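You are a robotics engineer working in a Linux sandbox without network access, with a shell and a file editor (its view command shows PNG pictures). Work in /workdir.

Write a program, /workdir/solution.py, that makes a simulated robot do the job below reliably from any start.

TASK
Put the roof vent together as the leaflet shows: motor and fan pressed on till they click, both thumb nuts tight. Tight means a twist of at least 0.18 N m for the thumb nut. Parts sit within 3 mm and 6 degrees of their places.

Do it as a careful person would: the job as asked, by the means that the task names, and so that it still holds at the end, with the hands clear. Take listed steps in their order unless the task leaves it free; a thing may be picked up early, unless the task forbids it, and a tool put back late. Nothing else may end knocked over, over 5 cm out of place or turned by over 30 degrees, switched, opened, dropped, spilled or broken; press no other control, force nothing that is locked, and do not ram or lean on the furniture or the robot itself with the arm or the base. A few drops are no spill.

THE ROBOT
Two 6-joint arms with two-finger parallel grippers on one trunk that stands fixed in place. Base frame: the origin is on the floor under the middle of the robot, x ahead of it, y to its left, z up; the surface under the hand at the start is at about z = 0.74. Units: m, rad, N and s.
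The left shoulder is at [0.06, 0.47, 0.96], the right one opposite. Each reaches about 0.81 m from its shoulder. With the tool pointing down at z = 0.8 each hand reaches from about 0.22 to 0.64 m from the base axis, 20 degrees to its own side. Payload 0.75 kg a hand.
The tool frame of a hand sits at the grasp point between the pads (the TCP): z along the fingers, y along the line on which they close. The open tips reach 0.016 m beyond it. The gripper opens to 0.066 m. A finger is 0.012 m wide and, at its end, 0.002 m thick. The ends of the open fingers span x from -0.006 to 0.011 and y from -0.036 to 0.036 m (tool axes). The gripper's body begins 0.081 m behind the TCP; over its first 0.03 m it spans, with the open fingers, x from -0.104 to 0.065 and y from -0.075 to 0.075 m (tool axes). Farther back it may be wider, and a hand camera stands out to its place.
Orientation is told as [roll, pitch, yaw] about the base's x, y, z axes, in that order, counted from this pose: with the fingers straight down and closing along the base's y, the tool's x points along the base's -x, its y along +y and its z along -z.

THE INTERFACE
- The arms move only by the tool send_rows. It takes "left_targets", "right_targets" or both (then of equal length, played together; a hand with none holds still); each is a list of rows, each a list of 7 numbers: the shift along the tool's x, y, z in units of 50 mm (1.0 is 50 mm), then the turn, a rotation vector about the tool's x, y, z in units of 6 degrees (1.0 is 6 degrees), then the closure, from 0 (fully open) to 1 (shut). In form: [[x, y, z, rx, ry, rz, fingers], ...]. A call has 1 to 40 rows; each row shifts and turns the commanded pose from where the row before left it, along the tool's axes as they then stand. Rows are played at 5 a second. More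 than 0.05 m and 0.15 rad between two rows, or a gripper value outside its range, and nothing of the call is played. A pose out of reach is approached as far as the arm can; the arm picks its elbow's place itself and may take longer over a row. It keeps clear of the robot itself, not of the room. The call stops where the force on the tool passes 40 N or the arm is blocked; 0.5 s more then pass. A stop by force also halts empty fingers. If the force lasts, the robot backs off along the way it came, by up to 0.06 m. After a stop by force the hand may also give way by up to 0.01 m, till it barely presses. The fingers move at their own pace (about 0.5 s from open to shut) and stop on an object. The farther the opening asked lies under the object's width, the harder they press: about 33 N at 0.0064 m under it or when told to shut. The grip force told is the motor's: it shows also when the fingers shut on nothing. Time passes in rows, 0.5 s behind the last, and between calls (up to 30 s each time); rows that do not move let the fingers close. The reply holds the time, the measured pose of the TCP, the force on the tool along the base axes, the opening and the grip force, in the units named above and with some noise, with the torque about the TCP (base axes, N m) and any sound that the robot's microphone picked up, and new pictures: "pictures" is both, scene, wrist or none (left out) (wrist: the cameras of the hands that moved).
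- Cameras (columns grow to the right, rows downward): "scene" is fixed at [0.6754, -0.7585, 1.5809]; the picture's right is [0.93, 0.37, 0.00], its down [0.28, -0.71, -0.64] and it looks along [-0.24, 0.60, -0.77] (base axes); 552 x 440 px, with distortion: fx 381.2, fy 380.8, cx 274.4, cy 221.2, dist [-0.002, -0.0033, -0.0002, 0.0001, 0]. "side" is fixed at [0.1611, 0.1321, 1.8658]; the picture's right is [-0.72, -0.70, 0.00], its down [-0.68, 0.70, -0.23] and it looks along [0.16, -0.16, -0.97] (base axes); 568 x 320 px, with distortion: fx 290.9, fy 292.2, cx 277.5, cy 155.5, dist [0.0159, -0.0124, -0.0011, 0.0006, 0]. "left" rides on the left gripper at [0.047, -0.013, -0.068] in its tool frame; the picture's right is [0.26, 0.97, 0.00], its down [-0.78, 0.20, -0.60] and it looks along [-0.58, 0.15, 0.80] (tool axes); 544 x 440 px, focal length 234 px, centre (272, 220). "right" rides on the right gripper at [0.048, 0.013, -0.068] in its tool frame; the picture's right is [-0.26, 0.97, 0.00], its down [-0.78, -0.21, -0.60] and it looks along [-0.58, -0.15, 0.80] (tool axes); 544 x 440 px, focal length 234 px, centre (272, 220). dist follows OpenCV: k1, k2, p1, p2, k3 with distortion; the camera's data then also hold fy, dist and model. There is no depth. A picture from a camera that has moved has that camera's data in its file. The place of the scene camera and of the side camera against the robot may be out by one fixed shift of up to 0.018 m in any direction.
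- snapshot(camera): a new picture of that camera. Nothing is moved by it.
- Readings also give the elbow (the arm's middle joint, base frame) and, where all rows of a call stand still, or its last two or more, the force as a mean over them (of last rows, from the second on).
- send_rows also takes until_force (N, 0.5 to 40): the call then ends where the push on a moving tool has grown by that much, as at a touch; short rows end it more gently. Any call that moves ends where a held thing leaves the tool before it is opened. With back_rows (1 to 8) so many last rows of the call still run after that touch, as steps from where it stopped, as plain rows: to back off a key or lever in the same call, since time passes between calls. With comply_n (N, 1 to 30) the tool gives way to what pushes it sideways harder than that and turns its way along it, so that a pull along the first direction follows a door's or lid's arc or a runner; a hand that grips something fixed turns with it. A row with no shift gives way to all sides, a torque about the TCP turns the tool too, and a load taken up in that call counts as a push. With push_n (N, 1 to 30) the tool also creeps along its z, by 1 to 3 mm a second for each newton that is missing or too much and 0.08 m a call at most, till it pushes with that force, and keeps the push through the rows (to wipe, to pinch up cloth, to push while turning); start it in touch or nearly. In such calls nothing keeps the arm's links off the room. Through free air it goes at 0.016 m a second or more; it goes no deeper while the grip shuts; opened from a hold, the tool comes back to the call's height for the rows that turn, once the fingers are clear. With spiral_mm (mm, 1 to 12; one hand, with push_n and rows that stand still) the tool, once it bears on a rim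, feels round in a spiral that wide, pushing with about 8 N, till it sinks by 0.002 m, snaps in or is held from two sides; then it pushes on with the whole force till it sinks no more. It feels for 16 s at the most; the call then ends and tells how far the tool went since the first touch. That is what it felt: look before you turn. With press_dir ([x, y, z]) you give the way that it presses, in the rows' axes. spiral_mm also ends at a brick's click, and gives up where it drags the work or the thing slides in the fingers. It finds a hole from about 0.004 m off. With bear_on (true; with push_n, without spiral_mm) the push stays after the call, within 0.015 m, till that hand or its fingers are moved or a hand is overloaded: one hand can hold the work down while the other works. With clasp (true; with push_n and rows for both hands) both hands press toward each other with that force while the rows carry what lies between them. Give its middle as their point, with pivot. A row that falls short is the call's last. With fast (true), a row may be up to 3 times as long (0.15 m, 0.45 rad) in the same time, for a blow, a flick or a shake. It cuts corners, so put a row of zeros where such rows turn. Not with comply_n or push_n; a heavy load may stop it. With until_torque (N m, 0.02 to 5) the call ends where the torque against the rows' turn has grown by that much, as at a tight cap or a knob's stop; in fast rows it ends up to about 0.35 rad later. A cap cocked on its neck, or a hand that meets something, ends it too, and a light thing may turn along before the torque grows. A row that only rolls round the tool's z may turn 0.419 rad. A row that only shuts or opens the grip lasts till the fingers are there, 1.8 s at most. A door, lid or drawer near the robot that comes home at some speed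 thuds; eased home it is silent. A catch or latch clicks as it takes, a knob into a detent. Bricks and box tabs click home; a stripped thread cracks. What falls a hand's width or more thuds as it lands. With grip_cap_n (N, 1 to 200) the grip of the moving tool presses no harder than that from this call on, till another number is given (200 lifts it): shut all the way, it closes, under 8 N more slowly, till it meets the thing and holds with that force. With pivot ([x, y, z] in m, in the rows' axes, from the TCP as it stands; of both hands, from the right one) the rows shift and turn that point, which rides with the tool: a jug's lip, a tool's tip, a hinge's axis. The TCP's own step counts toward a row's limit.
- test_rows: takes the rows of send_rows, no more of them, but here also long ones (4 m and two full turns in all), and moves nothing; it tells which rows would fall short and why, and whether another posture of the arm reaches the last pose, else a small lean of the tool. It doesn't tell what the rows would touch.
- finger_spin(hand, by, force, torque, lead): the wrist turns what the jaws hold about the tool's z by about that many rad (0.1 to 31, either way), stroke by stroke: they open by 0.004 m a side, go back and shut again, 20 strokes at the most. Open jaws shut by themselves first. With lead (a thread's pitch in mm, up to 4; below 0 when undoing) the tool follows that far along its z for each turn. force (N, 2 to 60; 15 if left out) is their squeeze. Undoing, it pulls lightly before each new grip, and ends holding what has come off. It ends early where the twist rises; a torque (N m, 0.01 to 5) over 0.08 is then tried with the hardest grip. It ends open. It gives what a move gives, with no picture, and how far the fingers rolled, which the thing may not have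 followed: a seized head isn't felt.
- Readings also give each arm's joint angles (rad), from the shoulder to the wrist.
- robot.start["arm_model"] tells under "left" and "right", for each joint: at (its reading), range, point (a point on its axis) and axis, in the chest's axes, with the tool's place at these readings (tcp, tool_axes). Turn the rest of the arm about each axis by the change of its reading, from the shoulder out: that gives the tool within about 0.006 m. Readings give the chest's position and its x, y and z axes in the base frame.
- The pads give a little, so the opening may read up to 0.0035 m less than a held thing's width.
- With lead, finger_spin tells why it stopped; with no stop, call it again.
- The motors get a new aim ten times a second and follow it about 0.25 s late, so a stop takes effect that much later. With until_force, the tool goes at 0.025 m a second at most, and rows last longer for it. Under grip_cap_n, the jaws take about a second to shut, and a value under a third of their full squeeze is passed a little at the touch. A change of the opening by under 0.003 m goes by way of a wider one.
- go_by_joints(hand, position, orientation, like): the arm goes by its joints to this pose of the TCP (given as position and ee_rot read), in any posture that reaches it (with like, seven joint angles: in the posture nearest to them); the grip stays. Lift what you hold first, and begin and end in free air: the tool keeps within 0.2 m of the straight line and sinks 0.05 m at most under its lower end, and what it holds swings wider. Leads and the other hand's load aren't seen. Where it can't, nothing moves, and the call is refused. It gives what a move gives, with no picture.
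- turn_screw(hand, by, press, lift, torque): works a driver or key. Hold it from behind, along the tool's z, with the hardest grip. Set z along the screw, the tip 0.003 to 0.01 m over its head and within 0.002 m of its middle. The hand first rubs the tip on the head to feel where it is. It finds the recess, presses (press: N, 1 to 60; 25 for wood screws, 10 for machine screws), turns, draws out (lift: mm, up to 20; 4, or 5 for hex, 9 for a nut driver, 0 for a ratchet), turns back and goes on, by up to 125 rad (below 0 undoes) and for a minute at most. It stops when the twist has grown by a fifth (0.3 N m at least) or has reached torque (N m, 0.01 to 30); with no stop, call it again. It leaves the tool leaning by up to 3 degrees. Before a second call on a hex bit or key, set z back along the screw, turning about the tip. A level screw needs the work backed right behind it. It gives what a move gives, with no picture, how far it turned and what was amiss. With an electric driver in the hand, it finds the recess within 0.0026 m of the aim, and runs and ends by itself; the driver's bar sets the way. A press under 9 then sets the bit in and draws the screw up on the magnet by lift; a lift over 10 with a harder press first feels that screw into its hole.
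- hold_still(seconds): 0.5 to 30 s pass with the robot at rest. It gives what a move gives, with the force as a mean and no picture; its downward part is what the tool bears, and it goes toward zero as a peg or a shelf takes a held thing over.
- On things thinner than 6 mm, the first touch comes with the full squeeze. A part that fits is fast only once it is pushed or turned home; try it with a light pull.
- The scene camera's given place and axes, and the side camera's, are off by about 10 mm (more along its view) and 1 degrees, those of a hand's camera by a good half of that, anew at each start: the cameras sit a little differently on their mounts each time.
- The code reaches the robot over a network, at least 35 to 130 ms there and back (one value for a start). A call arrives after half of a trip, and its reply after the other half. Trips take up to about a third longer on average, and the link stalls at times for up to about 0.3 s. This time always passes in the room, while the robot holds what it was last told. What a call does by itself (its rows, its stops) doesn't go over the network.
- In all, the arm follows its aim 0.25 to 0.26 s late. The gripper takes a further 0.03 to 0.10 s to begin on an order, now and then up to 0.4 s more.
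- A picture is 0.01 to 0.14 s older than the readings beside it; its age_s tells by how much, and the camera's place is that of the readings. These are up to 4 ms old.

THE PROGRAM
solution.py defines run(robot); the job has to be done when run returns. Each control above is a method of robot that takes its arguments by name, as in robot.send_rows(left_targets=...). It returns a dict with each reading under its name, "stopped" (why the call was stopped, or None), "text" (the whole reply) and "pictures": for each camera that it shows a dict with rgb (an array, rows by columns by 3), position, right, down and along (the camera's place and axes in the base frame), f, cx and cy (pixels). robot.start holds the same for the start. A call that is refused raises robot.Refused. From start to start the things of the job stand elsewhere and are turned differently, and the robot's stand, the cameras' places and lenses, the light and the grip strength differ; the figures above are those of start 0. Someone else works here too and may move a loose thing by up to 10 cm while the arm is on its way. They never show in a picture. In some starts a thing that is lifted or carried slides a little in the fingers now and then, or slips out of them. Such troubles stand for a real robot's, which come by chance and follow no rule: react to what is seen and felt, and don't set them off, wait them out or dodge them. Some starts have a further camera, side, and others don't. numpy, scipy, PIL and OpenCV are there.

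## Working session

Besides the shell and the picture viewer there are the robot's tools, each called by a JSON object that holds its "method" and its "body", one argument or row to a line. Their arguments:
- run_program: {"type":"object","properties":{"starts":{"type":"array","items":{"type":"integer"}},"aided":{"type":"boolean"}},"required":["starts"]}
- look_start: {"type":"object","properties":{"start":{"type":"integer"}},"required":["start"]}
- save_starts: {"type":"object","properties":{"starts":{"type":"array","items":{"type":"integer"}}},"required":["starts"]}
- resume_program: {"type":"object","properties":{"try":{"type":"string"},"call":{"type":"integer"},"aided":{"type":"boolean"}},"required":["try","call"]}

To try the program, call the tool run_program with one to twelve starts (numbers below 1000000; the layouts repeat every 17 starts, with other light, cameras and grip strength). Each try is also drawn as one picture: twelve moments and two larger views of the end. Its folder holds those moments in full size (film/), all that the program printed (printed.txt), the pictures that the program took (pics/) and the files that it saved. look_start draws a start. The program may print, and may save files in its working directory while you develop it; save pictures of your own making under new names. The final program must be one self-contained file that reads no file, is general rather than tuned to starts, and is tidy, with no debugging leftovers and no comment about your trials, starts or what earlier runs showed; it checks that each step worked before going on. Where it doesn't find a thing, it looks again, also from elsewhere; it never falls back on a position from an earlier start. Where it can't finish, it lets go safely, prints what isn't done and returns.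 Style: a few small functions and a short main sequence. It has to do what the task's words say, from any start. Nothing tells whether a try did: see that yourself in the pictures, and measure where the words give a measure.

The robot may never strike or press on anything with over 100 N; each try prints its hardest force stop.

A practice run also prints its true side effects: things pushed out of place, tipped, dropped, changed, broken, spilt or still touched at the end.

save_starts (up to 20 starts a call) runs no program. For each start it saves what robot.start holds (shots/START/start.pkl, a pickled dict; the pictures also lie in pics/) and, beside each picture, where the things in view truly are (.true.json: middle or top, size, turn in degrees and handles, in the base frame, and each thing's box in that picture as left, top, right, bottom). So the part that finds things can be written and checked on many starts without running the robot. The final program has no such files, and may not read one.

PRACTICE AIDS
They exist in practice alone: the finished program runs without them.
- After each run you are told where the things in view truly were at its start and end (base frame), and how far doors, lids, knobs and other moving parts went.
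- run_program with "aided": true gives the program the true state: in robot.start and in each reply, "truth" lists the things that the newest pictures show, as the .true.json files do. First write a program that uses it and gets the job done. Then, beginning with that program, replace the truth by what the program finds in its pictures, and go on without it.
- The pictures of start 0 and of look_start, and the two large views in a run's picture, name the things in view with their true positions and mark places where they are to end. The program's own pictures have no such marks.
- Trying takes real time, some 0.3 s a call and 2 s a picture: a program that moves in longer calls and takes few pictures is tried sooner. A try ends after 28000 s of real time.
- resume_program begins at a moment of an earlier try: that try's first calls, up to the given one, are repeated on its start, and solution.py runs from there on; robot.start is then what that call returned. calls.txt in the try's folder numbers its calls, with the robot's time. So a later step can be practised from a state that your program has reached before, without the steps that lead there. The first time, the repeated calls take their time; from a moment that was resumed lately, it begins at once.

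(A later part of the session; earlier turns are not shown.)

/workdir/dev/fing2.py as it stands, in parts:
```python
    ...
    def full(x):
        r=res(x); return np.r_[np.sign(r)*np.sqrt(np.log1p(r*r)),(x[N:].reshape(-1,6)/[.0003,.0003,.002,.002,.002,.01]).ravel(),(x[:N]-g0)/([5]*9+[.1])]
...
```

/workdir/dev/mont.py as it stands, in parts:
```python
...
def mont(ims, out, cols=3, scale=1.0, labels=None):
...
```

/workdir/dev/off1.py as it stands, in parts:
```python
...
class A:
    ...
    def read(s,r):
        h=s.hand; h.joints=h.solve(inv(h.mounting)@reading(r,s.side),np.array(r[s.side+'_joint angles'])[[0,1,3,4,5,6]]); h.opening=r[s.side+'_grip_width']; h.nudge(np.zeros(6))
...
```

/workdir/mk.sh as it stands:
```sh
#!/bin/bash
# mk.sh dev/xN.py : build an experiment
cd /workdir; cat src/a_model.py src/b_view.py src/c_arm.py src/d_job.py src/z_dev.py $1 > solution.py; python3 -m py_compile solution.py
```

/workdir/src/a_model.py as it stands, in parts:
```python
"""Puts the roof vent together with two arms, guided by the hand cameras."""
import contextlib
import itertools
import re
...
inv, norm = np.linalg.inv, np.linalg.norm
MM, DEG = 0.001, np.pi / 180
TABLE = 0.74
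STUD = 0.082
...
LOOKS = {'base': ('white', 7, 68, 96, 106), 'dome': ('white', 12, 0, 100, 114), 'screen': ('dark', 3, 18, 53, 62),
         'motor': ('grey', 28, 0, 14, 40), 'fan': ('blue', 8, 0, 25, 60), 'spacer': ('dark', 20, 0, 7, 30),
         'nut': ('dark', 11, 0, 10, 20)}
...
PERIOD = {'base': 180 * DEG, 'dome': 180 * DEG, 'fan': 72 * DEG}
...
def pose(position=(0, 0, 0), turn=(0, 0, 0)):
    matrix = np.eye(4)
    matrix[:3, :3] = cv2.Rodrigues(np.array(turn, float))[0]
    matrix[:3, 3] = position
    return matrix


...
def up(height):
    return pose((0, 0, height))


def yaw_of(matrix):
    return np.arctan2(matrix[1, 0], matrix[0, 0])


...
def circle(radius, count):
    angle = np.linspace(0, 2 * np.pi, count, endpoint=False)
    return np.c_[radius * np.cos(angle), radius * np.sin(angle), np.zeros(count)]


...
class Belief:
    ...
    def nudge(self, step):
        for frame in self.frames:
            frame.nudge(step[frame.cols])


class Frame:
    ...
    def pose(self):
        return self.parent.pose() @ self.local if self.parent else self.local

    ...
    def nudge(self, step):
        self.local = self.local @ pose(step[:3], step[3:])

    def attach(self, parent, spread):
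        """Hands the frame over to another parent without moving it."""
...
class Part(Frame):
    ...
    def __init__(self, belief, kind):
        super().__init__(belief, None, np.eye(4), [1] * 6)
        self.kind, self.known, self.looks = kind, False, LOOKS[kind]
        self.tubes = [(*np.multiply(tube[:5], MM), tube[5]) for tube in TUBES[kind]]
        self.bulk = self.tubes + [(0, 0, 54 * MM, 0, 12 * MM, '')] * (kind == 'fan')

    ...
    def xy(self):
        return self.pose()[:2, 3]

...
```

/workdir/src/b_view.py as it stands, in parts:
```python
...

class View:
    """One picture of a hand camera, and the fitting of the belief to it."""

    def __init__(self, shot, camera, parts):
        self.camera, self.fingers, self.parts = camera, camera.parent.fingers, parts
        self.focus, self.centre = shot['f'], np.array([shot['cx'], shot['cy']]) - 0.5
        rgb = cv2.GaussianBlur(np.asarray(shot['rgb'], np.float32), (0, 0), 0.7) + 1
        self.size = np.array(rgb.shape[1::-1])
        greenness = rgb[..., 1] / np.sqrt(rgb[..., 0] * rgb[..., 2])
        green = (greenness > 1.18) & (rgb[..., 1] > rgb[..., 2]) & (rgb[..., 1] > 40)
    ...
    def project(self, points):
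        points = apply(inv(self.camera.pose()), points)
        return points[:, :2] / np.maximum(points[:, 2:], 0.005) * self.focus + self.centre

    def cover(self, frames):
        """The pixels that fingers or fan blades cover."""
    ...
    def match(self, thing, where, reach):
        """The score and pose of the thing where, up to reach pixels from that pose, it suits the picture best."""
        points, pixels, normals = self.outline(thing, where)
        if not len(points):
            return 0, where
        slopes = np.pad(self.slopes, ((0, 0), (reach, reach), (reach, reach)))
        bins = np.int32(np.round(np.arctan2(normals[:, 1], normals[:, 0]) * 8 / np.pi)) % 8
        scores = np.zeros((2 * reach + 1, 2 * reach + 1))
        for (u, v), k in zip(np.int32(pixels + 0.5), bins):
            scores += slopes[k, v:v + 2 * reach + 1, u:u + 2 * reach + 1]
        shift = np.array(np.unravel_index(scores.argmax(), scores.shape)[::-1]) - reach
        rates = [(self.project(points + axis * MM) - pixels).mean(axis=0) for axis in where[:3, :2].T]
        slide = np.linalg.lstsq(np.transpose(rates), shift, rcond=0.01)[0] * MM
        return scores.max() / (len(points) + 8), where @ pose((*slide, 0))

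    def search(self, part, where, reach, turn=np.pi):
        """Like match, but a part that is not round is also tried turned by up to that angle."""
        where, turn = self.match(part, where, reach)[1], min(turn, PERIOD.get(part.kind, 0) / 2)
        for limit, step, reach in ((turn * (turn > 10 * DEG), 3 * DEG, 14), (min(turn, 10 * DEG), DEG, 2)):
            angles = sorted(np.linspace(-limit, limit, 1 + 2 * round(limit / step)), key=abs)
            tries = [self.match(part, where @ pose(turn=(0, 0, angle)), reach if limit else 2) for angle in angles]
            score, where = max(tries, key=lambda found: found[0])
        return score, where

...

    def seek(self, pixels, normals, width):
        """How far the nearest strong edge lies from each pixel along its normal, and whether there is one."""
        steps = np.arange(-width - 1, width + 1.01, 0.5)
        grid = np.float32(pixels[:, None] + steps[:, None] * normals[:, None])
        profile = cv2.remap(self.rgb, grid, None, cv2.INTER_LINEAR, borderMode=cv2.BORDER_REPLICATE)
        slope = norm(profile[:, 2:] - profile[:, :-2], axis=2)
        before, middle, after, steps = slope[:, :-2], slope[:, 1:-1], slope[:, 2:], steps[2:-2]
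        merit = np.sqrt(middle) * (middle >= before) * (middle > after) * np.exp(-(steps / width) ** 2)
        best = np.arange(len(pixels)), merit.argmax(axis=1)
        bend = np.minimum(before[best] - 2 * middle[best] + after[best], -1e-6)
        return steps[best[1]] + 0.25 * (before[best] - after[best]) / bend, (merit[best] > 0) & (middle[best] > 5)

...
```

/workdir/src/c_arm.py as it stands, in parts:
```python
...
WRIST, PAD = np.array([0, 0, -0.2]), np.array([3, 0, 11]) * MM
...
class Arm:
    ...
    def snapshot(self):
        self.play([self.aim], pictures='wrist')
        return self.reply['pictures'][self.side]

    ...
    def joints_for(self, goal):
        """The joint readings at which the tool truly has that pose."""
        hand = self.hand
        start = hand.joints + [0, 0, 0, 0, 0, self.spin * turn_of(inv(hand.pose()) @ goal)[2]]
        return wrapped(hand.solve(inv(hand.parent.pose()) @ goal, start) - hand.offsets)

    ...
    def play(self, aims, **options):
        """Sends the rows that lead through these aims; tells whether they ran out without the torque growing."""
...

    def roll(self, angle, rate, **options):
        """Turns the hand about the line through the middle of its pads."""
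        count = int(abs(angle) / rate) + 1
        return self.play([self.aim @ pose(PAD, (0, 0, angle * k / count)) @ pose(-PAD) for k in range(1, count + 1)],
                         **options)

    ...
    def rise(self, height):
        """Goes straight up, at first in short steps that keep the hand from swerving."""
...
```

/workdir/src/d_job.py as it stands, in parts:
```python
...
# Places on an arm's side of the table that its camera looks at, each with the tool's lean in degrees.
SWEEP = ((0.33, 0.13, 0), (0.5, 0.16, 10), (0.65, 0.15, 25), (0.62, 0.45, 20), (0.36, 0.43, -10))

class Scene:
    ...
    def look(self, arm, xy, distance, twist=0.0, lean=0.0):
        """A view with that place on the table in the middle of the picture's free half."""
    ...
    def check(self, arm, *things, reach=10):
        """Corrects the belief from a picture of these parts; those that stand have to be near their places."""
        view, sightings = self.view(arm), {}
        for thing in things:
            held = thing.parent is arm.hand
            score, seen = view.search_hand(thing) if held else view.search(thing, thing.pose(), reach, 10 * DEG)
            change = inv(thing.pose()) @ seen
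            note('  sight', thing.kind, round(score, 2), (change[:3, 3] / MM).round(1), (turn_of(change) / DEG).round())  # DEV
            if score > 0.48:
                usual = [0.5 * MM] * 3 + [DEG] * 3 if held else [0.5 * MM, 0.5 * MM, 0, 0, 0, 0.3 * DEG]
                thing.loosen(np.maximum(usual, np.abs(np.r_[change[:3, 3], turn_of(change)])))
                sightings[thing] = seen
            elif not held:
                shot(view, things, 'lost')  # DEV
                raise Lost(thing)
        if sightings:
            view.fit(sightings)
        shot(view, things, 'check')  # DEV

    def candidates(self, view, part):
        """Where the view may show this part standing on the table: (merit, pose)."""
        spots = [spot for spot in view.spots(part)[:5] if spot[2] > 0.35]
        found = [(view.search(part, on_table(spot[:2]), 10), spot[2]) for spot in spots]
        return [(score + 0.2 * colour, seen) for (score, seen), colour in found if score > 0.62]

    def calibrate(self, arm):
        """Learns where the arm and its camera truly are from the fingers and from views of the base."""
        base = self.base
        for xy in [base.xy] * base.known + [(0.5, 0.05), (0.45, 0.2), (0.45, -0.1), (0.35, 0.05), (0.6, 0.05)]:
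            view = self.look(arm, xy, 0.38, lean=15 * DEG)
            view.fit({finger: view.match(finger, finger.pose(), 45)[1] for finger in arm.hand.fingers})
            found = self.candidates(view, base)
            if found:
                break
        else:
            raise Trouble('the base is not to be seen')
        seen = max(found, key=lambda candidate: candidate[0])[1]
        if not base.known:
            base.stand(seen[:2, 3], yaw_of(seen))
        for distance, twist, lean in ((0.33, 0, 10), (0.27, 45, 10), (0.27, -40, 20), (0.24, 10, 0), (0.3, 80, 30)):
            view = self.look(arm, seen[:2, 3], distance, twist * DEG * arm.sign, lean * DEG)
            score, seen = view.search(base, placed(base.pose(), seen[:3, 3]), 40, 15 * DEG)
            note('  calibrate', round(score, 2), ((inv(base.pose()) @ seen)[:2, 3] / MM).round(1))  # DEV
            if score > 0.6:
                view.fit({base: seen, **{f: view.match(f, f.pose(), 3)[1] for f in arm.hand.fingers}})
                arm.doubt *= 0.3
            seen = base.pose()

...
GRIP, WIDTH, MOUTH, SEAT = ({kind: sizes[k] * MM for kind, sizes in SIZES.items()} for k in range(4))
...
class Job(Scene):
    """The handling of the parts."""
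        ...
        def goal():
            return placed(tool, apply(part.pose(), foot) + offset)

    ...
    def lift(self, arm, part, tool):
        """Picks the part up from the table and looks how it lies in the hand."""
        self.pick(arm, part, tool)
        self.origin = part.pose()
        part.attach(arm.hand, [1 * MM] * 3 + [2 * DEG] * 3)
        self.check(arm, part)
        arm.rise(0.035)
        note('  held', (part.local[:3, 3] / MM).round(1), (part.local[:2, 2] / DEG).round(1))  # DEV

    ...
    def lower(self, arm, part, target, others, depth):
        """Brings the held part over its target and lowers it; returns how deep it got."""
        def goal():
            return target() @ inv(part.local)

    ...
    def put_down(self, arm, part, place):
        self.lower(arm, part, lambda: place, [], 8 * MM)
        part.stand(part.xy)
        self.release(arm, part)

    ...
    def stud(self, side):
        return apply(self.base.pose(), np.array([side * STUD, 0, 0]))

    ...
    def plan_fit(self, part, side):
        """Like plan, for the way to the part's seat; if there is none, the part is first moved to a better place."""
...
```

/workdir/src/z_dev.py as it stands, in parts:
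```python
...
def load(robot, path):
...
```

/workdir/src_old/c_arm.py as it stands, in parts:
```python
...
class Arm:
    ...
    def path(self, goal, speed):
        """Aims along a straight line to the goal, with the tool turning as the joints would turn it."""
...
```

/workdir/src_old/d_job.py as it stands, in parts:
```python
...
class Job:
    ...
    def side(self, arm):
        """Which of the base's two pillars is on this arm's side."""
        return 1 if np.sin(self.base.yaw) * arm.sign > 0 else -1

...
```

```bash
cd /workdir; cat > dev/ins.py <<'E'
import sys,re,glob,numpy as np
for d in sorted(glob.glob('runs/%s_*'%sys.argv[1])):
    fit='';dn=[];c=0
    for l in open(d+'/notes.txt'):
        w=l.split()
        if len(w)<2: continue
        if w[1]=='FIT': fit=' '.join(w[2:]); c=0
        if w[1]=='down': dn.append(np.array([float(x) for x in re.findall(r'-?\d+\.?\d*',l.split('down')[1])]))
        if w[1]=='depth':
            a=0.6*np.sqrt(c)*np.array([np.cos(2.4*c),np.sin(2.4*c)]); c+=1
            by=float(re.findall(r'-?\d+\.?\d*',l)[-3])*np.pi/180; a=np.array([[np.cos(by),-np.sin(by)],[np.sin(by),np.cos(by)]])@a
            k=next((x for x in dn[::-1] if x[2]<-1.5),dn[-1])
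            if fit.split()[0] in sys.argv[2:]: print(d[9:],fit,'depth',w[2],'|aside|',round(np.hypot(*a),1),'miss before',k[:2],'end',dn[-1][:2],'F',dn[-1][6:])
E
python3 dev/ins.py 031 nut fan | cut -c1-150
```

```text
start0 fan 0 left lean 0 depth 8.9 |aside| 0.0 miss before [0.7 0.5] end [ 0.  -0.2] F [-0.2  1.6  2.3]
start0 nut 1 right lean 20 depth 1.0 |aside| 0.0 miss before [ 0.3 -1.2] end [-1.4 -1.5] F [2.6 3.3 6.8]
start0 nut 1 right lean 20 depth 10.2 |aside| 0.6 miss before [-0.9  1.5] end [-0.7  0.2] F [-2.4 -5.6  6.6]
start0 nut -1 right lean 0 depth 8.7 |aside| 0.0 miss before [-1.2 -1. ] end [-0.3 -0.5] F [1.9 1.  9.1]
start14 fan 0 left lean 0 depth 0.2 |aside| 0.0 miss before [ 1.2 -1.5] end [-0.7  1.4] F [ 0.5 -2.3  9.2]
start14 fan 0 left lean 0 depth 0.6 |aside| 0.6 miss before [-0.8  0.2] end [-0.6  0.8] F [-0.1  1.2  8. ]
start14 fan 0 left lean 0 depth -1.8 |aside| 0.8 miss before [-1.6  2.1] end [-1.6  2.1] F [ 3.5 -5.3  6.4]
start14 fan 0 left lean 0 depth 9.1 |aside| 1.0 miss before [-0.4  0.7] end [-1.2  0.9] F [ 2.9 -1.2  9.5]
start14 nut 1 left lean 0 depth 11.0 |aside| 0.0 miss before [ 0.1 -0.4] end [-1.8  2.2] F [ 3.8 -5.4  4.4]
start14 nut -1 left lean 20 depth 7.8 |aside| 0.0 miss before [-0.8  0.6] end [0.  0.8] F [-2.1  2.6  9.1]
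start3 fan 0 left lean 0 depth 9.4 |aside| 0.0 miss before [-0.4 -0.1] end [ 0.2 -0. ] F [-1.2  1.9  4.4]
start3 nut -1 right lean 20 depth 0.3 |aside| 0.0 miss before [ 0.4 -0.9] end [-1.2 -1.1] F [3.3 3.8 5.6]
start3 nut -1 right lean 20 depth 0.5 |aside| 0.6 miss before [ 0.8 -0.7] end [-0.4 -0.7] F [-2.5 -2.3  6.8]
start3 nut -1 right lean 20 depth -0.6 |aside| 0.8 miss before [-0.9 -2.1] end [-0.6 -1.4] F [2.4 2.  8.6]
start3 nut -1 right lean 20 depth 0.9 |aside| 1.0 miss before [ 0.1 -0.2] end [-0.4  0.2] F [-2.9 -6.5  8.8]
start3 nut -1 right lean 20 depth -0.4 |aside| 1.2 miss before [-0.5 -0.2] end [-0.8 -0.6] F [ 0.7 -0.6  9.3]
start3 nut -1 right lean 20 depth 0.5 |aside| 1.3 miss before [-0.9 -0.3] end [-1.6 -0.5] F [ 1.8 -0.2  7.6]
start3 nut -1 right lean 20 depth -0.3 |aside| 1.5 miss before [-0.6  0.4] end [-1.6 -0.4] F [1.3 0.1 8.7]
start3 nut -1 right lean 20 depth -0.3 |aside| 1.6 miss before [-0.3  0. ] end [-0.4 -0.4] F [-1.1 -3.2  7.2]
start3 nut -1 right lean 20 depth 7.2 |aside| 1.7 miss before [0.2 0.4] end [-0.4 -0.2] F [-0.3 -3.2  8.3]
start3 nut 1 right lean 0 depth 8.3 |aside| 0.0 miss before [ 0.2 -0.3] end [-0.1  0.2] F [-0.8 -2.7 11.1]
start8 fan 0 left lean 0 depth 8.8 |aside| 0.0 miss before [-0.4  0.5] end [0.1 0.6] F [-2.3  4.8  5.1]
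start8 nut -1 right lean 16 depth -0.0 |aside| 0.0 miss before [-0.6 -0.6] end [-0.5 -0.4] F [1.6 1.2 6.5]
start8 nut -1 right lean 16 depth -1.1 |aside| 0.6 miss before [ 0.7 -0.5] end [ 0.3 -2.4] F [-0.1  1.   8.4]
start8 nut -1 right lean 16 depth 0.2 |aside| 0.8 miss before [-0.4 -0.4] end [-1.   0.2] F [ 0.6 -1.2  9. ]
start8 nut -1 right lean 16 depth -1.1 |aside| 1.0 miss before [-0.  -0.5] end [ 0.1 -0.1] F [-0.9 -3.7  7.7]
start8 nut -1 right lean 16 depth -1.4 |aside| 1.2 miss before [ 0.8 -1.2] end [-0.1 -2.4] F [-0.5  1.2  8.9]
start8 nut -1 right lean 16 depth 0.2 |aside| 1.3 miss before [ 1.1 -1.6] end [-0.6 -0.2] F [-2.1 -4.3  5.3]
start8 nut -1 right lean 16 depth -1.5 |aside| 1.5 miss before [-0.7 -0.6] end [-0.7 -0.4] F [-0.1  1.4  8.8]
start8 nut -1 right lean 16 depth -1.6 |aside| 1.6 miss before [-0.1 -0.7] end [-0.1 -0.7] F [ 0.2 -0.2  6.1]
start8 nut -1 right lean 16 depth -0.3 |aside| 1.7 miss before [0.5 0.4] end [0.7 0.1] F [-3.5 -5.4  7.2]
start8 nut -1 right lean 16 depth -1.5 |aside| 1.8 miss before [-0.3 -0.8] end [-1.1 -2.5] F [-0.6 -1.2  8.3]
start8 nut -1 right lean 16 depth 7.4 |aside| 0.0 miss before [ 0.1 -0.8] end [-0.7 -1.7] F [-0.5 -3.2  8.3]
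start8 nut 1 right lean 0 depth 8.3 |aside| 0.0 miss before [-2.5 -0.4] end [-0.2  0. ] F [-1.9 -1.3  6.2]
```

```bash
cd /workdir; cat > dev/replay.py <<'E'
import sys,pickle,os,cProfile,pstats,time
run=sys.argv[1]; n=int(sys.argv[2]) if len(sys.argv)>2 else 10**9
L=pickle.load(open('/workdir/runs/%s/log.pkl'%run,'rb'))
os.makedirs('/tmp/rp',exist_ok=True); os.chdir('/tmp/rp')
src=''.join(open('/workdir/src/'+f).read() for f in ('a_model.py','b_view.py','c_arm.py','d_job.py'))
LOG=[0]
def note(*a): pass
def shot(*a): pass
def save(*a): pass
def true_of(*a): return []
exec(compile(src,'sol','exec'))
def dec(r): r=dict(r); r['pictures']={k:dict(p,rgb=cv2.imdecode(p['rgb'],1)) for k,p in r.get('pictures',{}).items()}; return r
class R:
    start=dec(L[0][2]); k=0
    def __getattr__(s,name):
        def call(**kw):
            s.k+=1
            if s.k>=min(n,len(L)) or L[s.k][0]!=name: raise KeyboardInterrupt
            return dec(L[s.k][2])
        return call
r=R(); p=cProfile.Profile(); t=time.time()
try: p.runcall(assemble,Job(r))
except KeyboardInterrupt: pass
print('calls',r.k,'of',len(L),'pictures',sum(len(x[2].get('pictures',{})) for x in L),'cpu',time.time()-t)
pstats.Stats(p).sort_stats('cumtime').print_stats(22)
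E
OMP_NUM_THREADS=1 python3 dev/replay.py 031_start0 | cut -c1-130 | grep -v '^$'; ls -la --time-style=full-iso runs/031_start*/notes.txt runs/031_start*/state_survey.pkl | awk '{print $7,$9}'
```

```text
trouble at 1 shift nut the nut is not where it was
trouble at 1 fit screen the hand did not get round the screen
calls 1500 of 1501 pictures 250 cpu 79.37528395652771
         52575122 function calls (51612880 primitive calls) in 79.368 seconds
   Ordered by: cumulative time
   List reduced from 363 to 22 due to restriction <22>
   ncalls  tottime  percall  cumtime  percall filename:lineno(function)
        1    0.003    0.003   79.368   79.368 sol:1047(assemble)
       13    0.001    0.000   66.714    5.132 sol:859(attempt)
        1    0.000    0.000   58.001   58.001 sol:1059(build)
      216    0.012    0.000   54.927    0.254 sol:655(check)
        9    0.012    0.001   37.294    4.144 sol:972(fit)
     6397    3.289    0.001   34.226    0.005 sol:352(match)
     8926    1.019    0.000   33.551    0.004 sol:336(outline)
       39    0.168    0.004   31.714    0.813 sol:793(descend)
      430    0.038    0.000   27.545    0.064 sol:367(search)
       29    0.079    0.003   24.395    0.841 sol:810(pick)
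       10    0.014    0.001   22.800    2.280 sol:844(lower)
        2    0.024    0.012   20.487   10.243 sol:1011(tighten)
    41088    4.882    0.000   17.877    0.000 sol:288(hides)
      246    0.005    0.000   17.468    0.071 sol:640(view)
      246    4.416    0.018   15.823    0.064 sol:308(__init__)
      227    0.058    0.000   14.990    0.066 sol:415(fit)
     2529    0.215    0.000   12.406    0.005 sol:397(pull)
       11    0.011    0.001   12.206    1.110 sol:830(lift)
  1031086   11.197    0.000   11.197    0.000 {method 'reduce' of 'numpy.ufunc' objects}
     8686    1.044    0.000   10.111    0.001 sol:273(edges)
        5    0.005    0.001   10.071    2.014 sol:713(survey)
00:22:22.410017485 runs/031_start0/notes.txt
23:52:36.142898178 runs/031_start0/state_survey.pkl
00:19:07.283966870 runs/031_start14/notes.txt
23:52:33.701542112 runs/031_start14/state_survey.pkl
00:24:45.549659806 runs/031_start3/notes.txt
23:52:48.893887248 runs/031_start3/state_survey.pkl
23:52:29.831877721 runs/031_start7/notes.txt
00:30:35.758745455 runs/031_start8/notes.txt
23:52:34.383539750 runs/031_start8/state_survey.pkl
```

```bash
cd /workdir; awk '{k=substr($1,2)+0} k>=205 && k<=238' runs/031_start0/notes.txt | cut -c1-110 | tail -32; grep found runs/031_start7/notes.txt; ls runs/031_start7/pics | tail -12 | tr '\n' ' '
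```

```text
#210   found base 0.93 [0.332 0.013] 78
#210 SAVED base
#211 test_rows every row is in reach
#212 test_rows every row is in reach
#212 FIT screen 0 left lean 0
#215   sight base 0.78 [ 1. -0.  0.] [0. 0. 1.]
#219   sight screen 0.73 [-2.4  0.5  0. ] [0. 0. 0.]
#220    down [  2.8  -3.5 -36.7] [-0.5 -0.9 -0.1] [-0.4, 0.1, 1.6]
#221   sight screen 0.8 [ 0.5 -0.1  0. ] [-0. -0. -0.]
#222    down [  2.2  -3.2 -31.3] [-0.4 -0.6 -0.1] [-1.3, 0.9, 0.8]
#223    down [  4.4  -1.5 -26.6] [-0.6 -1.   0.3] [-4.8, 1.8, 1.8]
#224    down [  0.4   0.6 -22.9] [-0.1 -0.5  0.1] [-4.1, 2.3, 1.2]
#225    down [  0.3   0.6 -20.9] [-0.1 -0.5 -0. ] [-3.9, 1.5, 1.2]
#226   sight screen 0.77 [-0.1 -0.5  0. ] [-0. -0. -0.]
#227    down [ -1.4   0.8 -19.5] [-0. -0. -0.] [-1.4, 0.5, 1.9]
#228    down [ -2.9   1.3 -17.6] [ 0.1  0.2 -0.3] [0.2, -0.7, 0.2]
#229    down [ -1.8   0.9 -15.2] [ 0.1  0.3 -0.2] [0.8, -0.4, 0.7]
#230    down [ -0.6   0.3 -12. ] [0.2 0.3 0. ] [1.2, -0.6, 1.7]
#231    down [-0.6 -0.  -9.4] [0.2 0.4 0.1] [1.2, -0.4, 1.6]
#232   sight screen 0.72 [-0.4  0.1  0. ] [-0. -0. -0.]
#233    down [ 0.2 -0.3 -6.7] [0.2 0.4 0.1] [0.6, -1.0, 1.8]
#234    down [ 0.8 -1.1 -3.5] [0.1 0.2 0.2] [0.4, -0.8, 1.2]
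#235    down [ 3.1 -1.8  3.2] [-0.1 -0.3 -0.3] [-4.0, 1.9, 0.9]
#236   sight screen 0.7 [0. 0. 0.] [0. 0. 0.]
#236 TROUBLE fit screen the hand did not get round the screen
#48   found screen 1.03 [0.457 0.28 ] 0
#48   found dome 1.01 [ 0.425 -0.249] -83
#48   found motor 0.98 [0.322 0.177] 0
#48   found spacer 0.94 [0.278 0.044] 0
#48   found spacer 0.93 [0.551 0.027] 0
#48   found fan 0.92 [0.302 0.366] -1
#48   found nut 0.89 [ 0.319 -0.407] 0
047_right.json 047_right.png 051_left.json 051_left.png 054_left.json 054_left.png 056_left.json 056_left.png 059_left.json 059_left.png 061_left.json 061_left.png 
```

```bash
cd /workdir; python3 - <<'E'
import pickle,cv2,sys,numpy as np
sys.path.insert(0,'dev'); from mont import mont
L=pickle.load(open('runs/031_start7/log.pkl','rb'))
ims=[];lab=[]
for k,(n,kw,r) in enumerate(L):
    for c,p in r.get('pictures',{}).items():
        if k>0: ims.append(cv2.imdecode(p['rgb'],1)[...,::-1].copy()); lab.append('%d %s'%(k,c))
mont(ims[-10:],'view/m.png',4,0.6,lab[-10:])
E
```

```text
(no output)
```

View /workdir/view/m.png

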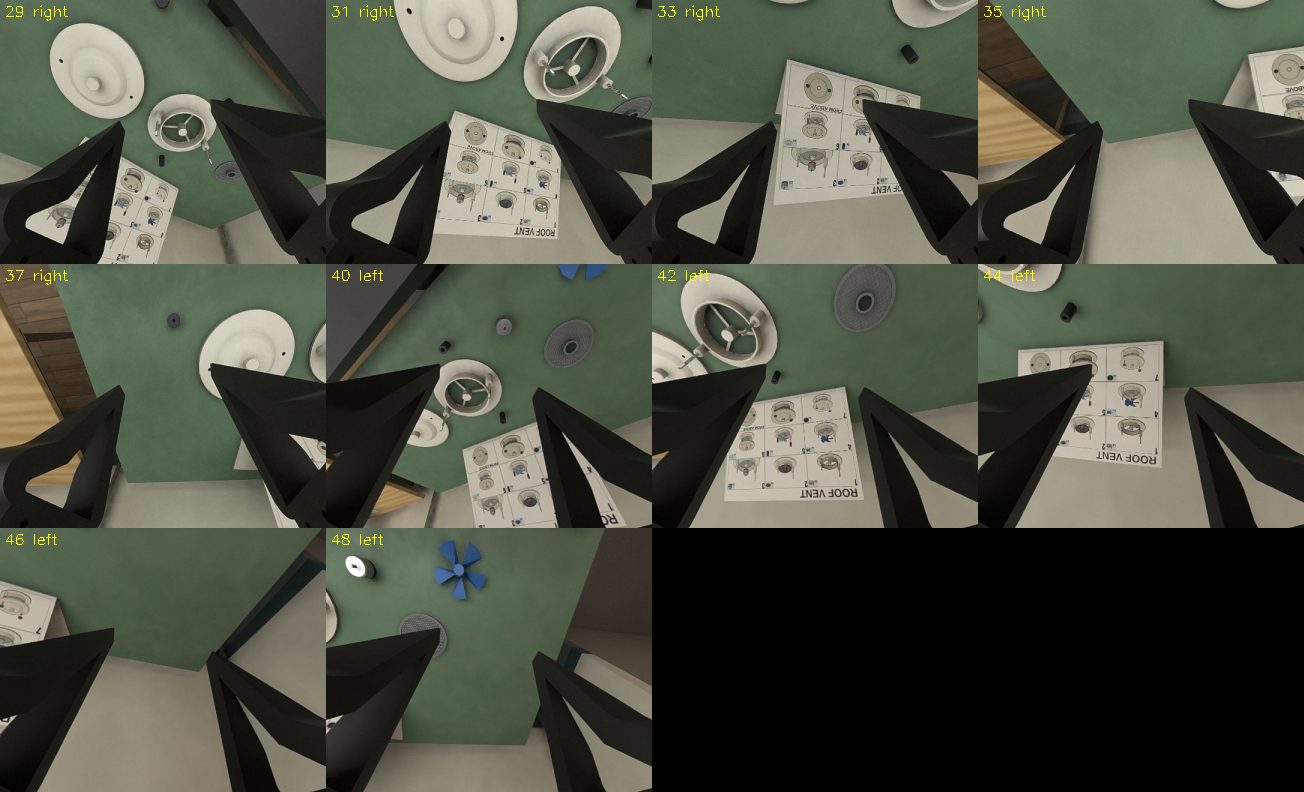

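```bash
cd /workdir; cat > dev/cover.py <<'E'
import sys,pickle,os
src=''.join(open('/workdir/src/'+f).read() for f in ('a_model.py','b_view.py','c_arm.py','d_job.py'))
exec(src)
class R: start=pickle.load(open('/workdir/shots/0/start.pkl','rb'))
class S(Scene):
    def travel(s,arm,goal):
        s.goal=goal; s.j=arm.joints_for(goal); arm.hand.local=inv(arm.hand.parent.pose())@goal
    def view(s,arm):
        v=View.__new__(View); sh=R.start['pictures'][arm.side]; v.camera=arm.camera; v.fingers=arm.hand.fingers; v.focus=sh['f']; v.centre=np.array([sh['cx'],sh['cy']]); v.size=np.array([544,440]); return v
s=S(R())
X,Y=np.meshgrid(np.arange(.19,.74,.01),np.arange(-.62,.625,.01)); P=np.c_[X.ravel(),Y.ravel(),np.full(X.size,.75)]
def cov(arm,x,y,lean,tw,d=.36):
    arm.hand.joints=arm.hand.zero.copy(); arm.hand.nudge(np.zeros(6))
    v=s.look(arm,(x,y*arm.sign),d,tw*DEG*arm.sign,lean*DEG); m=v.cover(v.fingers); ok=np.ones(len(P),bool)
    for dx,dy in((.025,0),(-.025,0),(0,.025),(0,-.025)):
        p=v.project(P+[dx,dy,0]); i=((p>5)&(p<v.size-6)).all(1); i[i]=~m[tuple(np.int32(p[i,::-1]).T)]; ok&=i
    return ok&(norm(P-arm.camera.pose()[:3,3],axis=1)<.5),s.goal[:3,3].round(2),s.j.round(1)
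def show(sw):
    c=0
    for a in s.arms:
        for l in sw:
            o=cov(a,*l); c=c+o[0]
            if a is s.arms[0]: print(l,o[1],o[2])
    c=c.reshape(X.shape)
    for r in range(0,X.shape[1],3): print('%.2f '%X[0,r]+''.join('.123456789'[min(k,9)] for k in c[::2,r]))
show([(x,y,l,0) for x,y,l in SWEEP])
show([(0.27,0.2,-10,0),(0.27,0.46,-15,0),(0.42,0.36,0,0),(0.42,0.06,10,0),(0.6,0.17,15,0),(0.58,0.46,15,0)])
E
python3 dev/cover.py
```

```text
(0.33, 0.13, 0, 0) [0.3  0.15 1.02] [0.9 0.1 1.5 0.  1.5 0. ]
(0.5, 0.16, 10, 0) [0.43 0.2  1.01] [ 0.6  0.2  1.5 -0.   1.3  0. ]
(0.65, 0.15, 25, 0) [0.51 0.21 0.98] [ 0.5  0.3  1.5 -0.   0.9  0. ]
(0.62, 0.45, 20, 0) [0.49 0.45 0.99] [ 0.1  0.   1.8 -0.   1.   0. ]
(0.36, 0.43, -10, 0) [0.37 0.42 1.02] [ 0.2 -0.   1.7  0.   1.6  0. ]
0.19 .........................122222222222..........................
0.22 ........................111122222221111........................
0.25 111111................1111111122111111111................111111
0.28 11111111111111111...11111111111.11111111111...11111111111111111
0.31 111111111111111111222222211111...111112222222111111111111111111
0.34 111111111111111122222222212222242222212222222221111111111111111
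0.37 111111111111112222222223332344444443233222222222211111111111111
0.40 111111111111222111222223554444444444455322222211222111111111111
0.43 1..111111112221111122222455444444444555222221111122211111111.11
0.46 ....111111122212222222222333344443333322222222221222111111.....
0.49 1111.11111133332222222112234332223333221122222223333111111.1111
0.52 111122222223333322222111123444444444321111222223333322222221111
0.55 111222222334444422221123334445444544333321222234444333222221111
0.58 111222222333344454443332333444464444333333344454443333222222111
0.61 112222223333444445433333333434444433333333334544444333322222211
0.64 122222223334444444233333333334444433333333334444444433322222211
0.67 111122223344444443222333332222232222233333222344444443322221111
0.70 .11111111233332211222233322222...22222333222221233333211111111.
0.73 ..11111122222211111112322221111.11112222321111112222221111111..
(0.27, 0.2, -10, 0) [0.27 0.18 1.02] [0.9 0.1 1.6 0.  1.6 0. ]
(0.27, 0.46, -15, 0) [0.31 0.45 1.02] [ 0.1 -0.2  1.9  0.   1.7  0. ]
(0.42, 0.36, 0, 0) [0.39 0.36 1.02] [ 0.3 -0.   1.8  0.   1.4  0. ]
(0.42, 0.06, 10, 0) [0.36 0.12 1.01] [ 0.9  0.2  1.4 -0.   1.3  0. ]
(0.6, 0.17, 15, 0) [0.5  0.21 1.  ] [ 0.5  0.4  1.3 -0.   1.2  0. ]
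(0.58, 0.46, 15, 0) [0.47 0.45 1.  ] [ 0.   0.   1.7 -0.   1.1  0. ]
0.19 11111111111111....1111111121......11111111111....11111111111111
0.22 11111111111111112222222222211.....11222222122221111111111111111
0.25 1111111111111122222233322221111.1111222233322222211111111111111
0.28 111111111111222222223333222211222112222333322222222111111111111
0.31 111111111122212222222233222233323332222322222222222221111111111
0.34 112222223333222222233333244544444445432333333222222333322222211
0.37 111222333333222222222223344454444454443322222222222333333222111
0.40 111222233333222222222333334445444544433333222222222333332222111
0.43 112222233333322222222333334455545554433332222222223333332222211
0.46 233332233333332232111112224555666555422211122322233333332233332
0.49 333333333443332332111123455556666655555221111233233344433333333
0.52 333333233344444432222223555555666555555322222234444443332333333
0.55 333222222333455444443332555555444555554233344445554333222223333
0.58 322222222344444544444333244444444443342333444445444443222222223
0.61 111222222444444544444433111233222332112334444455444444222222111
0.64 111111113333332444444442211112222211112444444444333333311111111
0.67 .111111133332222233443221111111.111111123344432222333331111111.
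0.70 .111111222233221111111211111111.111111112111111122332222111111.
0.73 .1111122222221111.11111111111122211111111111111111222222211111.
```

```bash
cd /workdir; cp -r src src_031; cat > dev/rp.py <<'E'
"""replay helper: rp(run, srcdir, patch) runs assemble on the logged replies"""
import sys,pickle,os
def rp(run,srcdir,patch,n=10**9):
    L=pickle.load(open('/workdir/runs/%s/log.pkl'%run,'rb'))
    os.makedirs('/tmp/rp',exist_ok=True); os.chdir('/tmp/rp')
    src=''.join(open('/workdir/%s/%s'%(srcdir,f)).read() for f in ('a_model.py','b_view.py','c_arm.py','d_job.py'))
    G=dict(LOG=[0],note=lambda*a:None,shot=lambda*a:None,save=lambda*a:None,true_of=lambda*a:[],print=lambda*a:None)
    exec(compile(src,'sol','exec'),G); cv2=G['cv2']
    def dec(r): r=dict(r); r['pictures']={k:dict(p,rgb=cv2.imdecode(p['rgb'],1)) for k,p in r.get('pictures',{}).items()}; return r
    class R:
        start=dec(L[0][2]); k=0; log=L
        def __getattr__(s,name):
            def call(**kw):
                s.k+=1
                if s.k>=min(n,len(L)) or L[s.k][0]!=name: raise KeyboardInterrupt
                return dec(L[s.k][2])
            return call
    r=R(); patch(G,r); job=G['Job'](r)
    try: G['assemble'](job)
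    except KeyboardInterrupt: pass
    return job
E
cat > dev/tilt.py <<'E'
import sys,numpy as np
sys.path.insert(0,'/workdir/dev'); from rp import rp
np.set_printoptions(suppress=True,linewidth=170)
def patch(G,r):
    J=G['Job']; chk=J.check; rel=J.release; H=[]
    def check(s,arm,*t,**k):
        held=t[0].parent is arm.hand
        if held and not H: H.append(t[0].local.copy())
        chk(s,arm,*t,**k)
        if held: H.append(t[0].local.copy())
    def release(s,arm,p):
        if H:
            f=lambda m:np.r_[(m[:3,3]-H[0][:3,3])*1e3,(m[:2,2]-H[0][:2,2])*57.3].round(1)
            print(sys.argv[1][4:],p.kind,arm.side[0],'lean',round(H[0][0,2]*-57.3),'y',round(H[0][1,2]*57.3,1),'first',f(H[1]),'5th',f(H[min(6,len(H)-1)]))
        H.clear(); rel(s,arm,p)
    J.check=check; J.release=release
rp(sys.argv[1],'src_031',patch,int(sys.argv[2]))
E
export OMP_NUM_THREADS=1; (python3 dev/tilt.py 031_start0 860; python3 dev/tilt.py 031_start3 1250) > /tmp/a.txt & (python3 dev/tilt.py 031_start8 1820; python3 dev/tilt.py 031_start14 1070) > /tmp/b.txt; wait; cat /tmp/a.txt /tmp/b.txt | sort -k2,2 -s | sed 's/  */ /g'
```

```text
start0 dome r lean -1 y 0.3 first [ 0.2 0.8 -0.1 -0. 0. ] 5th [-2.5 0.2 4.8 0.2 -0.6]
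start3 dome r lean -1 y -0.2 first [ 0.2 0.8 0.1 -0. 0.2] 5th [-0.3 0.8 0.1 0.9 0.1]
start8 dome r lean 3 y 0.5 first [-0.4 1.4 -0.1 0. 0. ] 5th [-0.6 1.4 -0. 0.4 0.1]
start14 dome r lean 0 y -0.3 first [-0.3 0.5 -0. 0. 0.1] 5th [-0.8 0.3 -0. 0.9 0.5]
start0 fan l lean 0 y 0.2 first [-0.1 0.1 0.1 0.2 0.1] 5th [-0.1 0.1 0.4 0.9 -0.3]
start3 fan l lean 0 y -0.1 first [-0.1 0.6 0. 0.4 -0.3] 5th [-0. 0.6 0.3 0.8 -0.5]
start8 fan l lean -1 y -0.1 first [-0.3 -0.1 -0.1 0.3 -0.4] 5th [-0.2 -0. 0.1 0.5 -0.7]
start14 fan l lean -1 y -0.0 first [ 0.1 -0.4 0. -0.4 0.4] 5th [ 0.1 -0.4 0.1 -0.5 0.3]
start0 motor l lean 0 y 0.3 first [ 0. -0. 0.2 -0.6 0.5] 5th [ 0.1 0. -0.4 -0.5 0. ]
start3 motor l lean 4 y -0.2 first [-0.1 0. 0.1 -0.2 0.1] 5th [ 0.5 -0.1 -0.3 -2. 0.5]
start8 motor l lean 0 y -0.1 first [-0.3 -0.6 -0. -0.4 0. ] 5th [-0.3 -0.6 0. -0.4 -0. ]
start8 motor l lean 0 y -0.2 first [ 0.1 0. 0.2 -0.6 0.4] 5th [ 0.1 0. 0.2 -0.7 0.5]
start14 motor r lean 0 y -0.1 first [ 0.9 -0.1 -0.1 -0.5 -0.1] 5th [ 0.9 -0.1 -0.1 -0.6 0.2]
start14 motor r lean 0 y 0.1 first [-0.3 -1.6 -0.8 -0.1 0.1] 5th [-0.3 -1.7 -0.3 -0.3 0.2]
start0 nut r lean -1 y 0.1 first [-0.2 0.3 0.2 -0.4 0.2] 5th [-0.1 0.4 0.4 -1.4 0. ]
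start0 nut r lean 19 y 0.4 first [ 0.4 -0.9 0. -1.3 -0.7] 5th [ 0.8 -0.8 -0.1 -2.9 -0.9]
start0 nut r lean 0 y 0.1 first [-0.1 0.4 0.2 -0.3 0.1] 5th [-0.4 0.4 0.8 -2.3 -0.1]
start3 nut r lean 0 y -0.0 first [-0.5 -0.4 -0.2 -0.2 -0.4] 5th [-0.6 -0.4 0. -0.3 -0.7]
start3 nut r lean 19 y 0.3 first [-1.2 0.2 0. -1.1 0. ] 5th [-0.9 0.2 -0.1 -3.1 -0.3]
start3 nut r lean 0 y -0.1 first [-0.4 -0.7 0. -0.7 0. ] 5th [-0.5 -0.7 0.4 -1.2 -0.3]
start8 nut r lean 0 y -0.1 first [ 0.4 -0.3 0. -0.3 0.1] 5th [ 0.5 -0.3 -0. -1. 0.5]
start8 nut r lean 16 y 0.3 first [ 0.1 -0.6 0.1 0. -0.2] 5th [ 0.5 -0.8 -0.2 -2.9 0.5]
start8 nut r lean 15 y 0.2 first [-0.3 0. -0.2 0.3 0. ] 5th [ 0.1 -0.1 -0.4 -2.1 -0.6]
start8 nut r lean 0 y -0.2 first [ 0. -0. -0. -0.2 0.2] 5th [ 0.1 -0.2 -0.1 -0.6 0.6]
start14 nut l lean -8 y -0.0 first [ 0.2 1.9 -0.4 -0.5 0.1] 5th [ 0.1 2.1 -0.2 -0.6 -0.6]
start14 nut l lean 0 y 0.0 first [ 0.6 0.2 0.3 -0.1 -0.3] 5th [ 0.7 0.3 0.5 -0.7 -0.6]
start14 nut l lean 0 y -0.1 first [ 0.1 0.3 0.1 -0.3 -0.3] 5th [ 0.3 0.1 0.1 -0.8 0. ]
start14 nut l lean 19 y 0.7 first [ 0.2 -1.3 0.1 -1.8 -0.3] 5th [ 0.3 -1.4 0.1 -1.6 0.5]
start0 screen l lean 0 y -0.0 first [-0.1 -0.4 -0. 0.3 0.3] 5th [-0.8 -0.4 -0.1 0.7 0. ]
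start3 screen l lean 0 y -0.0 first [-0.3 -0.2 0.1 0.3 -0.1] 5th [-0.4 -0.1 -0.2 1.7 -0. ]
start8 screen l lean 12 y 0.1 first [ 0.4 -0.4 0.1 0.4 0.1] 5th [ 0.1 -0.5 0.2 1.4 0. ]
start8 screen l lean 4 y 0.0 first [ 0.5 -0.6 -0.4 0.2 0. ] 5th [ 0.5 -0.6 -0.5 0.1 0.1]
start8 screen l lean 3 y 0.0 first [ 0.5 -0.5 -0.1 -0. 0. ] 5th [ 0.5 -0.5 -0.2 0. 0. ]
start8 screen l lean 0 y 0.1 first [-0. -0.9 -0. 0.2 0.1] 5th [ 0.1 -0.9 -0. 0.2 0.1]
start14 screen l lean 0 y 0.1 first [-0.1 2.2 0.1 0.2 -0.2] 5th [-0.2 2.3 -0.1 0.6 -0. ]
start0 spacer r lean 19 y 0.1 first [-0.7 -0. -0.3 0.7 -0. ] 5th [-0.8 -0. -0.2 0.9 0.1]
start0 spacer r lean -1 y 0.0 first [-0.1 0.3 -0.2 0.5 0.1] 5th [-0.3 0.3 -0.2 0.8 0.1]
start3 spacer l lean 0 y -0.2 first [ 0.1 0.4 -0. 0.1 -0.7] 5th [ 0.2 0.4 -0.4 0.4 -0.6]
start3 spacer l lean 0 y 0.1 first [-0. 0.4 0.1 0.7 -0. ] 5th [ 0.6 0.1 0.6 1.1 -0.9]
start3 spacer r lean 0 y -0.2 first [-0.5 -0.6 -0. 0.8 0.3] 5th [-0.6 -0.7 -0.1 1.1 0.6]
start8 spacer l lean -1 y 0.0 first [-0.3 0.1 -0. 0.4 -0.2] 5th [-0.2 0.2 -0.1 0.4 -0.3]
start8 spacer l lean 0 y -0.1 first [ 0.5 -0.4 -0.1 0.2 -0.3] 5th [ 0.5 -0.3 -0.1 0.2 -0.4]
start8 spacer l lean 19 y 0.1 first [-0. 0.2 -0.2 0.8 0.1] 5th [ 0. 0.3 -0.2 0.7 0.4]
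start14 spacer l lean -1 y 0.1 first [-0.7 -0.2 -0.3 0.6 0. ] 5th [-0.8 0. -0. 0.1 -0.2]
start14 spacer r lean 0 y -0.2 first [-0.3 0.4 -0.2 0.6 0.3] 5th [-0.4 0.2 -0.1 0.6 1. ]
```

```bash
cd /workdir; python3 - <<'E'
def rep(f,a,b,n=1):
    s=open(f).read(); assert s.count(a)>=1,(f,a); assert n==0 or s.count(a)==n,(a,s.count(a)); open(f,'w').write(s.replace(a,b))
A,B,C,D='src/a_model.py','src/b_view.py','src/c_arm.py','src/d_job.py'
rep(A,"import contextlib\n","import collections\nimport contextlib\n")
rep(B,"class View:\n","# How well a pose suits a picture: as a mean over the edges in sight, and as their sum beyond chance.\nSighting = collections.namedtuple('Sighting', 'pose score evidence')\n\n\nclass View:\n")
rep(B,'''"""The score and pose of the thing where, up to reach pixels from that pose, it suits the picture best."""''','''"""Where, up to reach pixels from that pose, the thing suits the picture best."""''')
rep(B,"            return 0, where\n","            return Sighting(where, 0, 0)\n")
rep(B,"        return scores.max() / (len(points) + 8), where @ pose((*slide, 0))","        return Sighting(where @ pose((*slide, 0)), scores.max() / (len(points) + 8), scores.max() - 0.3 * len(points))")
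s=open(B).read()
old=s[s.index("        where, turn = self.match(part, where, reach)[1]"):s.index("    def seek(")]
new='''        seen, turn = self.match(part, where, reach), min(turn, PERIOD.get(part.kind, 0) / 2)
        for limit, step, reach in ((turn * (turn > 10 * DEG), 3 * DEG, 14), (min(turn, 10 * DEG), DEG, 2)):
            tries = {angle: self.match(part, seen.pose @ pose(turn=(0, 0, angle)), reach if limit else 2)
                     for angle in np.linspace(-limit, limit, 1 + 2 * round(limit / step))}
            seen = tries[max(tries, key=lambda angle: tries[angle].evidence - 1.5 * abs(angle) / (limit + DEG))]
        return seen

    def search_hand(self, part):
        """Like search, for a part that may have slid or tilted between the fingers."""
        hand, kept = part.parent.pose(), self.search(part, part.pose(), 6, 10 * DEG)
        tries = [self.match(part, up(-slide) @ hand @ pose(PAD, (0, tilt, 0)) @ pose(-PAD) @ part.local, 10)
                 for slide in np.arange(-3, 10, 3) * MM for tilt in np.arange(-9, 10, 3) * DEG]
        moved = self.search(part, max(tries, key=lambda seen: seen.score).pose, 2, 10 * DEG)
        return moved if moved.score > kept.score + 0.04 else kept

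'''
open(B,'w').write(s.replace(old,new))
rep(D,"SWEEP = ((0.33, 0.13, 0), (0.5, 0.16, 10), (0.65, 0.15, 25), (0.62, 0.45, 20), (0.36, 0.43, -10))",
      "SWEEP = ((0.26, 0.14, -5), (0.42, 0.06, 10), (0.6, 0.17, 15), (0.58, 0.46, 15), (0.42, 0.36, 0), (0.26, 0.42, -15))")
rep(D,"            score, seen = view.search_hand(thing) if held","            seen, score, _ = view.search_hand(thing) if held")
rep(D,"usual = [0.5 * MM] * 3 + [DEG] * 3 if held else","usual = [0.5 * MM] * 3 + [thing.wobble] * 3 if held else")
rep(D,"        return [(score + 0.2 * colour, seen) for (score, seen), colour in found if score > 0.62]","        return [(seen.score + 0.2 * colour, seen.pose) for seen, colour in found if seen.score > 0.62]")
rep(D,"view.match(finger, finger.pose(), 45)[1]","view.match(finger, finger.pose(), 45).pose")
rep(D,"score, seen = view.search(base, placed","seen, score, _ = view.search(base, placed")
rep(D,"view.match(f, f.pose(), 3)[1]","view.match(f, f.pose(), 3).pose")
rep(D,"part.attach(arm.hand, [1 * MM] * 3 + [2 * DEG] * 3)","part.attach(arm.hand, [MM] * 3 + [2 * part.wobble] * 3)")
rep(A,"        self.kind, self.known, self.looks = kind, False, LOOKS[kind]\n","        self.kind, self.known, self.looks = kind, False, LOOKS[kind]\n        self.wobble = 0.05 * DEG if kind == 'nut' else 0.7 * DEG  # how far one picture may change its tilt in the hand\n")
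rep(C,"    def roll(self, angle",'''    def wiggle(self, radius):
        """Leads the hand once round a level circle about its aim."""
        ring = circle(radius, 10)
        self.play([pose(point) @ self.aim for point in (*ring, ring[0], np.zeros(3))])

    def roll(self, angle''')
E
cat > dev/x16.py <<'E'
def main(robot):
    job = load(robot, '/workdir/runs/031_start0/state_base.pkl')
    for p in job.parts: p.wobble = 0.05 * DEG if p.kind == 'nut' else 0.7 * DEG
    base = job.base; part = min(job.parts[7:], key=lambda p: p.xy[1]); side = 1 if np.sin(base.yaw) > 0 else -1
    mouth, seat = MOUTH['nut'], SEAT['nut']
    arm, first, last, _ = job.plan_fit(part, side)
    local = inv(first) @ part.pose(); yaw = yaw_of(inv(base.pose()) @ last @ local)
    note('FIT', arm.side, np.arcsin(-first[2, 0]) / DEG)
    job.travel(arm, base.pose() @ pose((side * STUD, 0, mouth + 0.02), (0, 0, yaw)) @ inv(local)); job.check(arm, base, reach=25)
    job.lift(arm, part, first)
    for k in range(20):
        r = [0, 1.5, 1.5, 2.2, 1.5][k % 5]; method = 'wiggle' if k < 12 else 'spiral'
        aside = r * MM * np.array([np.cos(2.4 * k), np.sin(2.4 * k)])
        place = pose((side * STUD + aside[0], aside[1], mouth), (0, 0, yaw))
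        d = job.lower(arm, part, lambda: base.pose() @ place, [base], 12 * MM)
        def state():
            e = (part.pose()[:3, 3] - job.stud(side) - [0, 0, mouth]) / MM
            return '(%.1f,%.1f,%.1f F%.0f)' % (*e, arm.push)
        out = [state()]
        if d < 4 * MM:
            if method == 'wiggle':
                for rad in (2.5, 3.5, 4.5, 5.5):
                    arm.wiggle(rad * MM); out.append(state())
                    if part.pose()[2, 3] < TABLE + mouth - 2.5 * MM: break
            else:
                down = [float(x) for x in -arm.aim[2, :3]]
                arm.note(robot.send_rows(**{arm.side + '_targets': [[0, 0, 0, 0, 0, 0, 1.0]] * 3}, push_n=8, spiral_mm=4, press_dir=down))
                arm.aim, arm.adrift = arm.reading, True; out.append(state())
        arm.snapshot()
        note('BENCH', k, method, r, ' '.join(out), [t[::2] for t in true_of(robot, 'nut') if t[0][2] > .76], true_of(robot, 'base')[0][:2])
        arm.rise(0.03)
    job.put_down(arm, part, job.origin)
E
./mk.sh dev/x16.py; grep SAVED runs/031_start0/notes.txt | head -3
```

```text
#49 SAVED survey
#210 SAVED base
#319 SAVED step1
```

{"method": "resume_program", "body": {
  "try": "031_start0",
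  "call": 210,
  "aided": true
}}

```text
start 0: the program ran to its end; ended at 977 s after 740 calls; force stops 0; side effects: none; picture: runs/032_start0/film.png
truly, at the start (base frame, m): vent base middle [0.505, 0.007, 0.794], turned -100.0 degrees; fly screen middle [0.498, 0.261, 0.749], turned 87.0 degrees; vent dome middle [0.492, -0.404, 0.765], turned -122.0 degrees; spacer middle [0.354, -0.146, 0.76], turned -21.0 degrees; spacer middle [0.302, -0.414, 0.76], turned -37.0 degrees; fan motor middle [0.372, 0.171, 0.76], turned -45.0 degrees; fan middle [0.343, 0.301, 0.753], turned 92.0 degrees; thumb nut middle [0.313, 0.023, 0.747], turned -31.0 degrees; thumb nut middle [0.299, -0.16, 0.747], turned 30.0 degrees
truly, at the end (base frame, m): vent base middle [0.305, -0.003, 0.794], turned -109.0 degrees; fly screen middle [0.498, 0.261, 0.749], turned 87.0 degrees; vent dome middle [0.492, -0.404, 0.765], turned -122.0 degrees; spacer middle [0.354, -0.146, 0.76], turned -21.0 degrees; spacer middle [0.302, -0.414, 0.76], turned -37.0 degrees; fan motor middle [0.372, 0.171, 0.76], turned -45.0 degrees; fan middle [0.343, 0.301, 0.753], turned 92.0 degrees; thumb nut middle [0.305, -0.243, 0.747], turned -49.0 degrees; thumb nut middle [0.299, -0.16, 0.747], turned 30.0 degrees
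```

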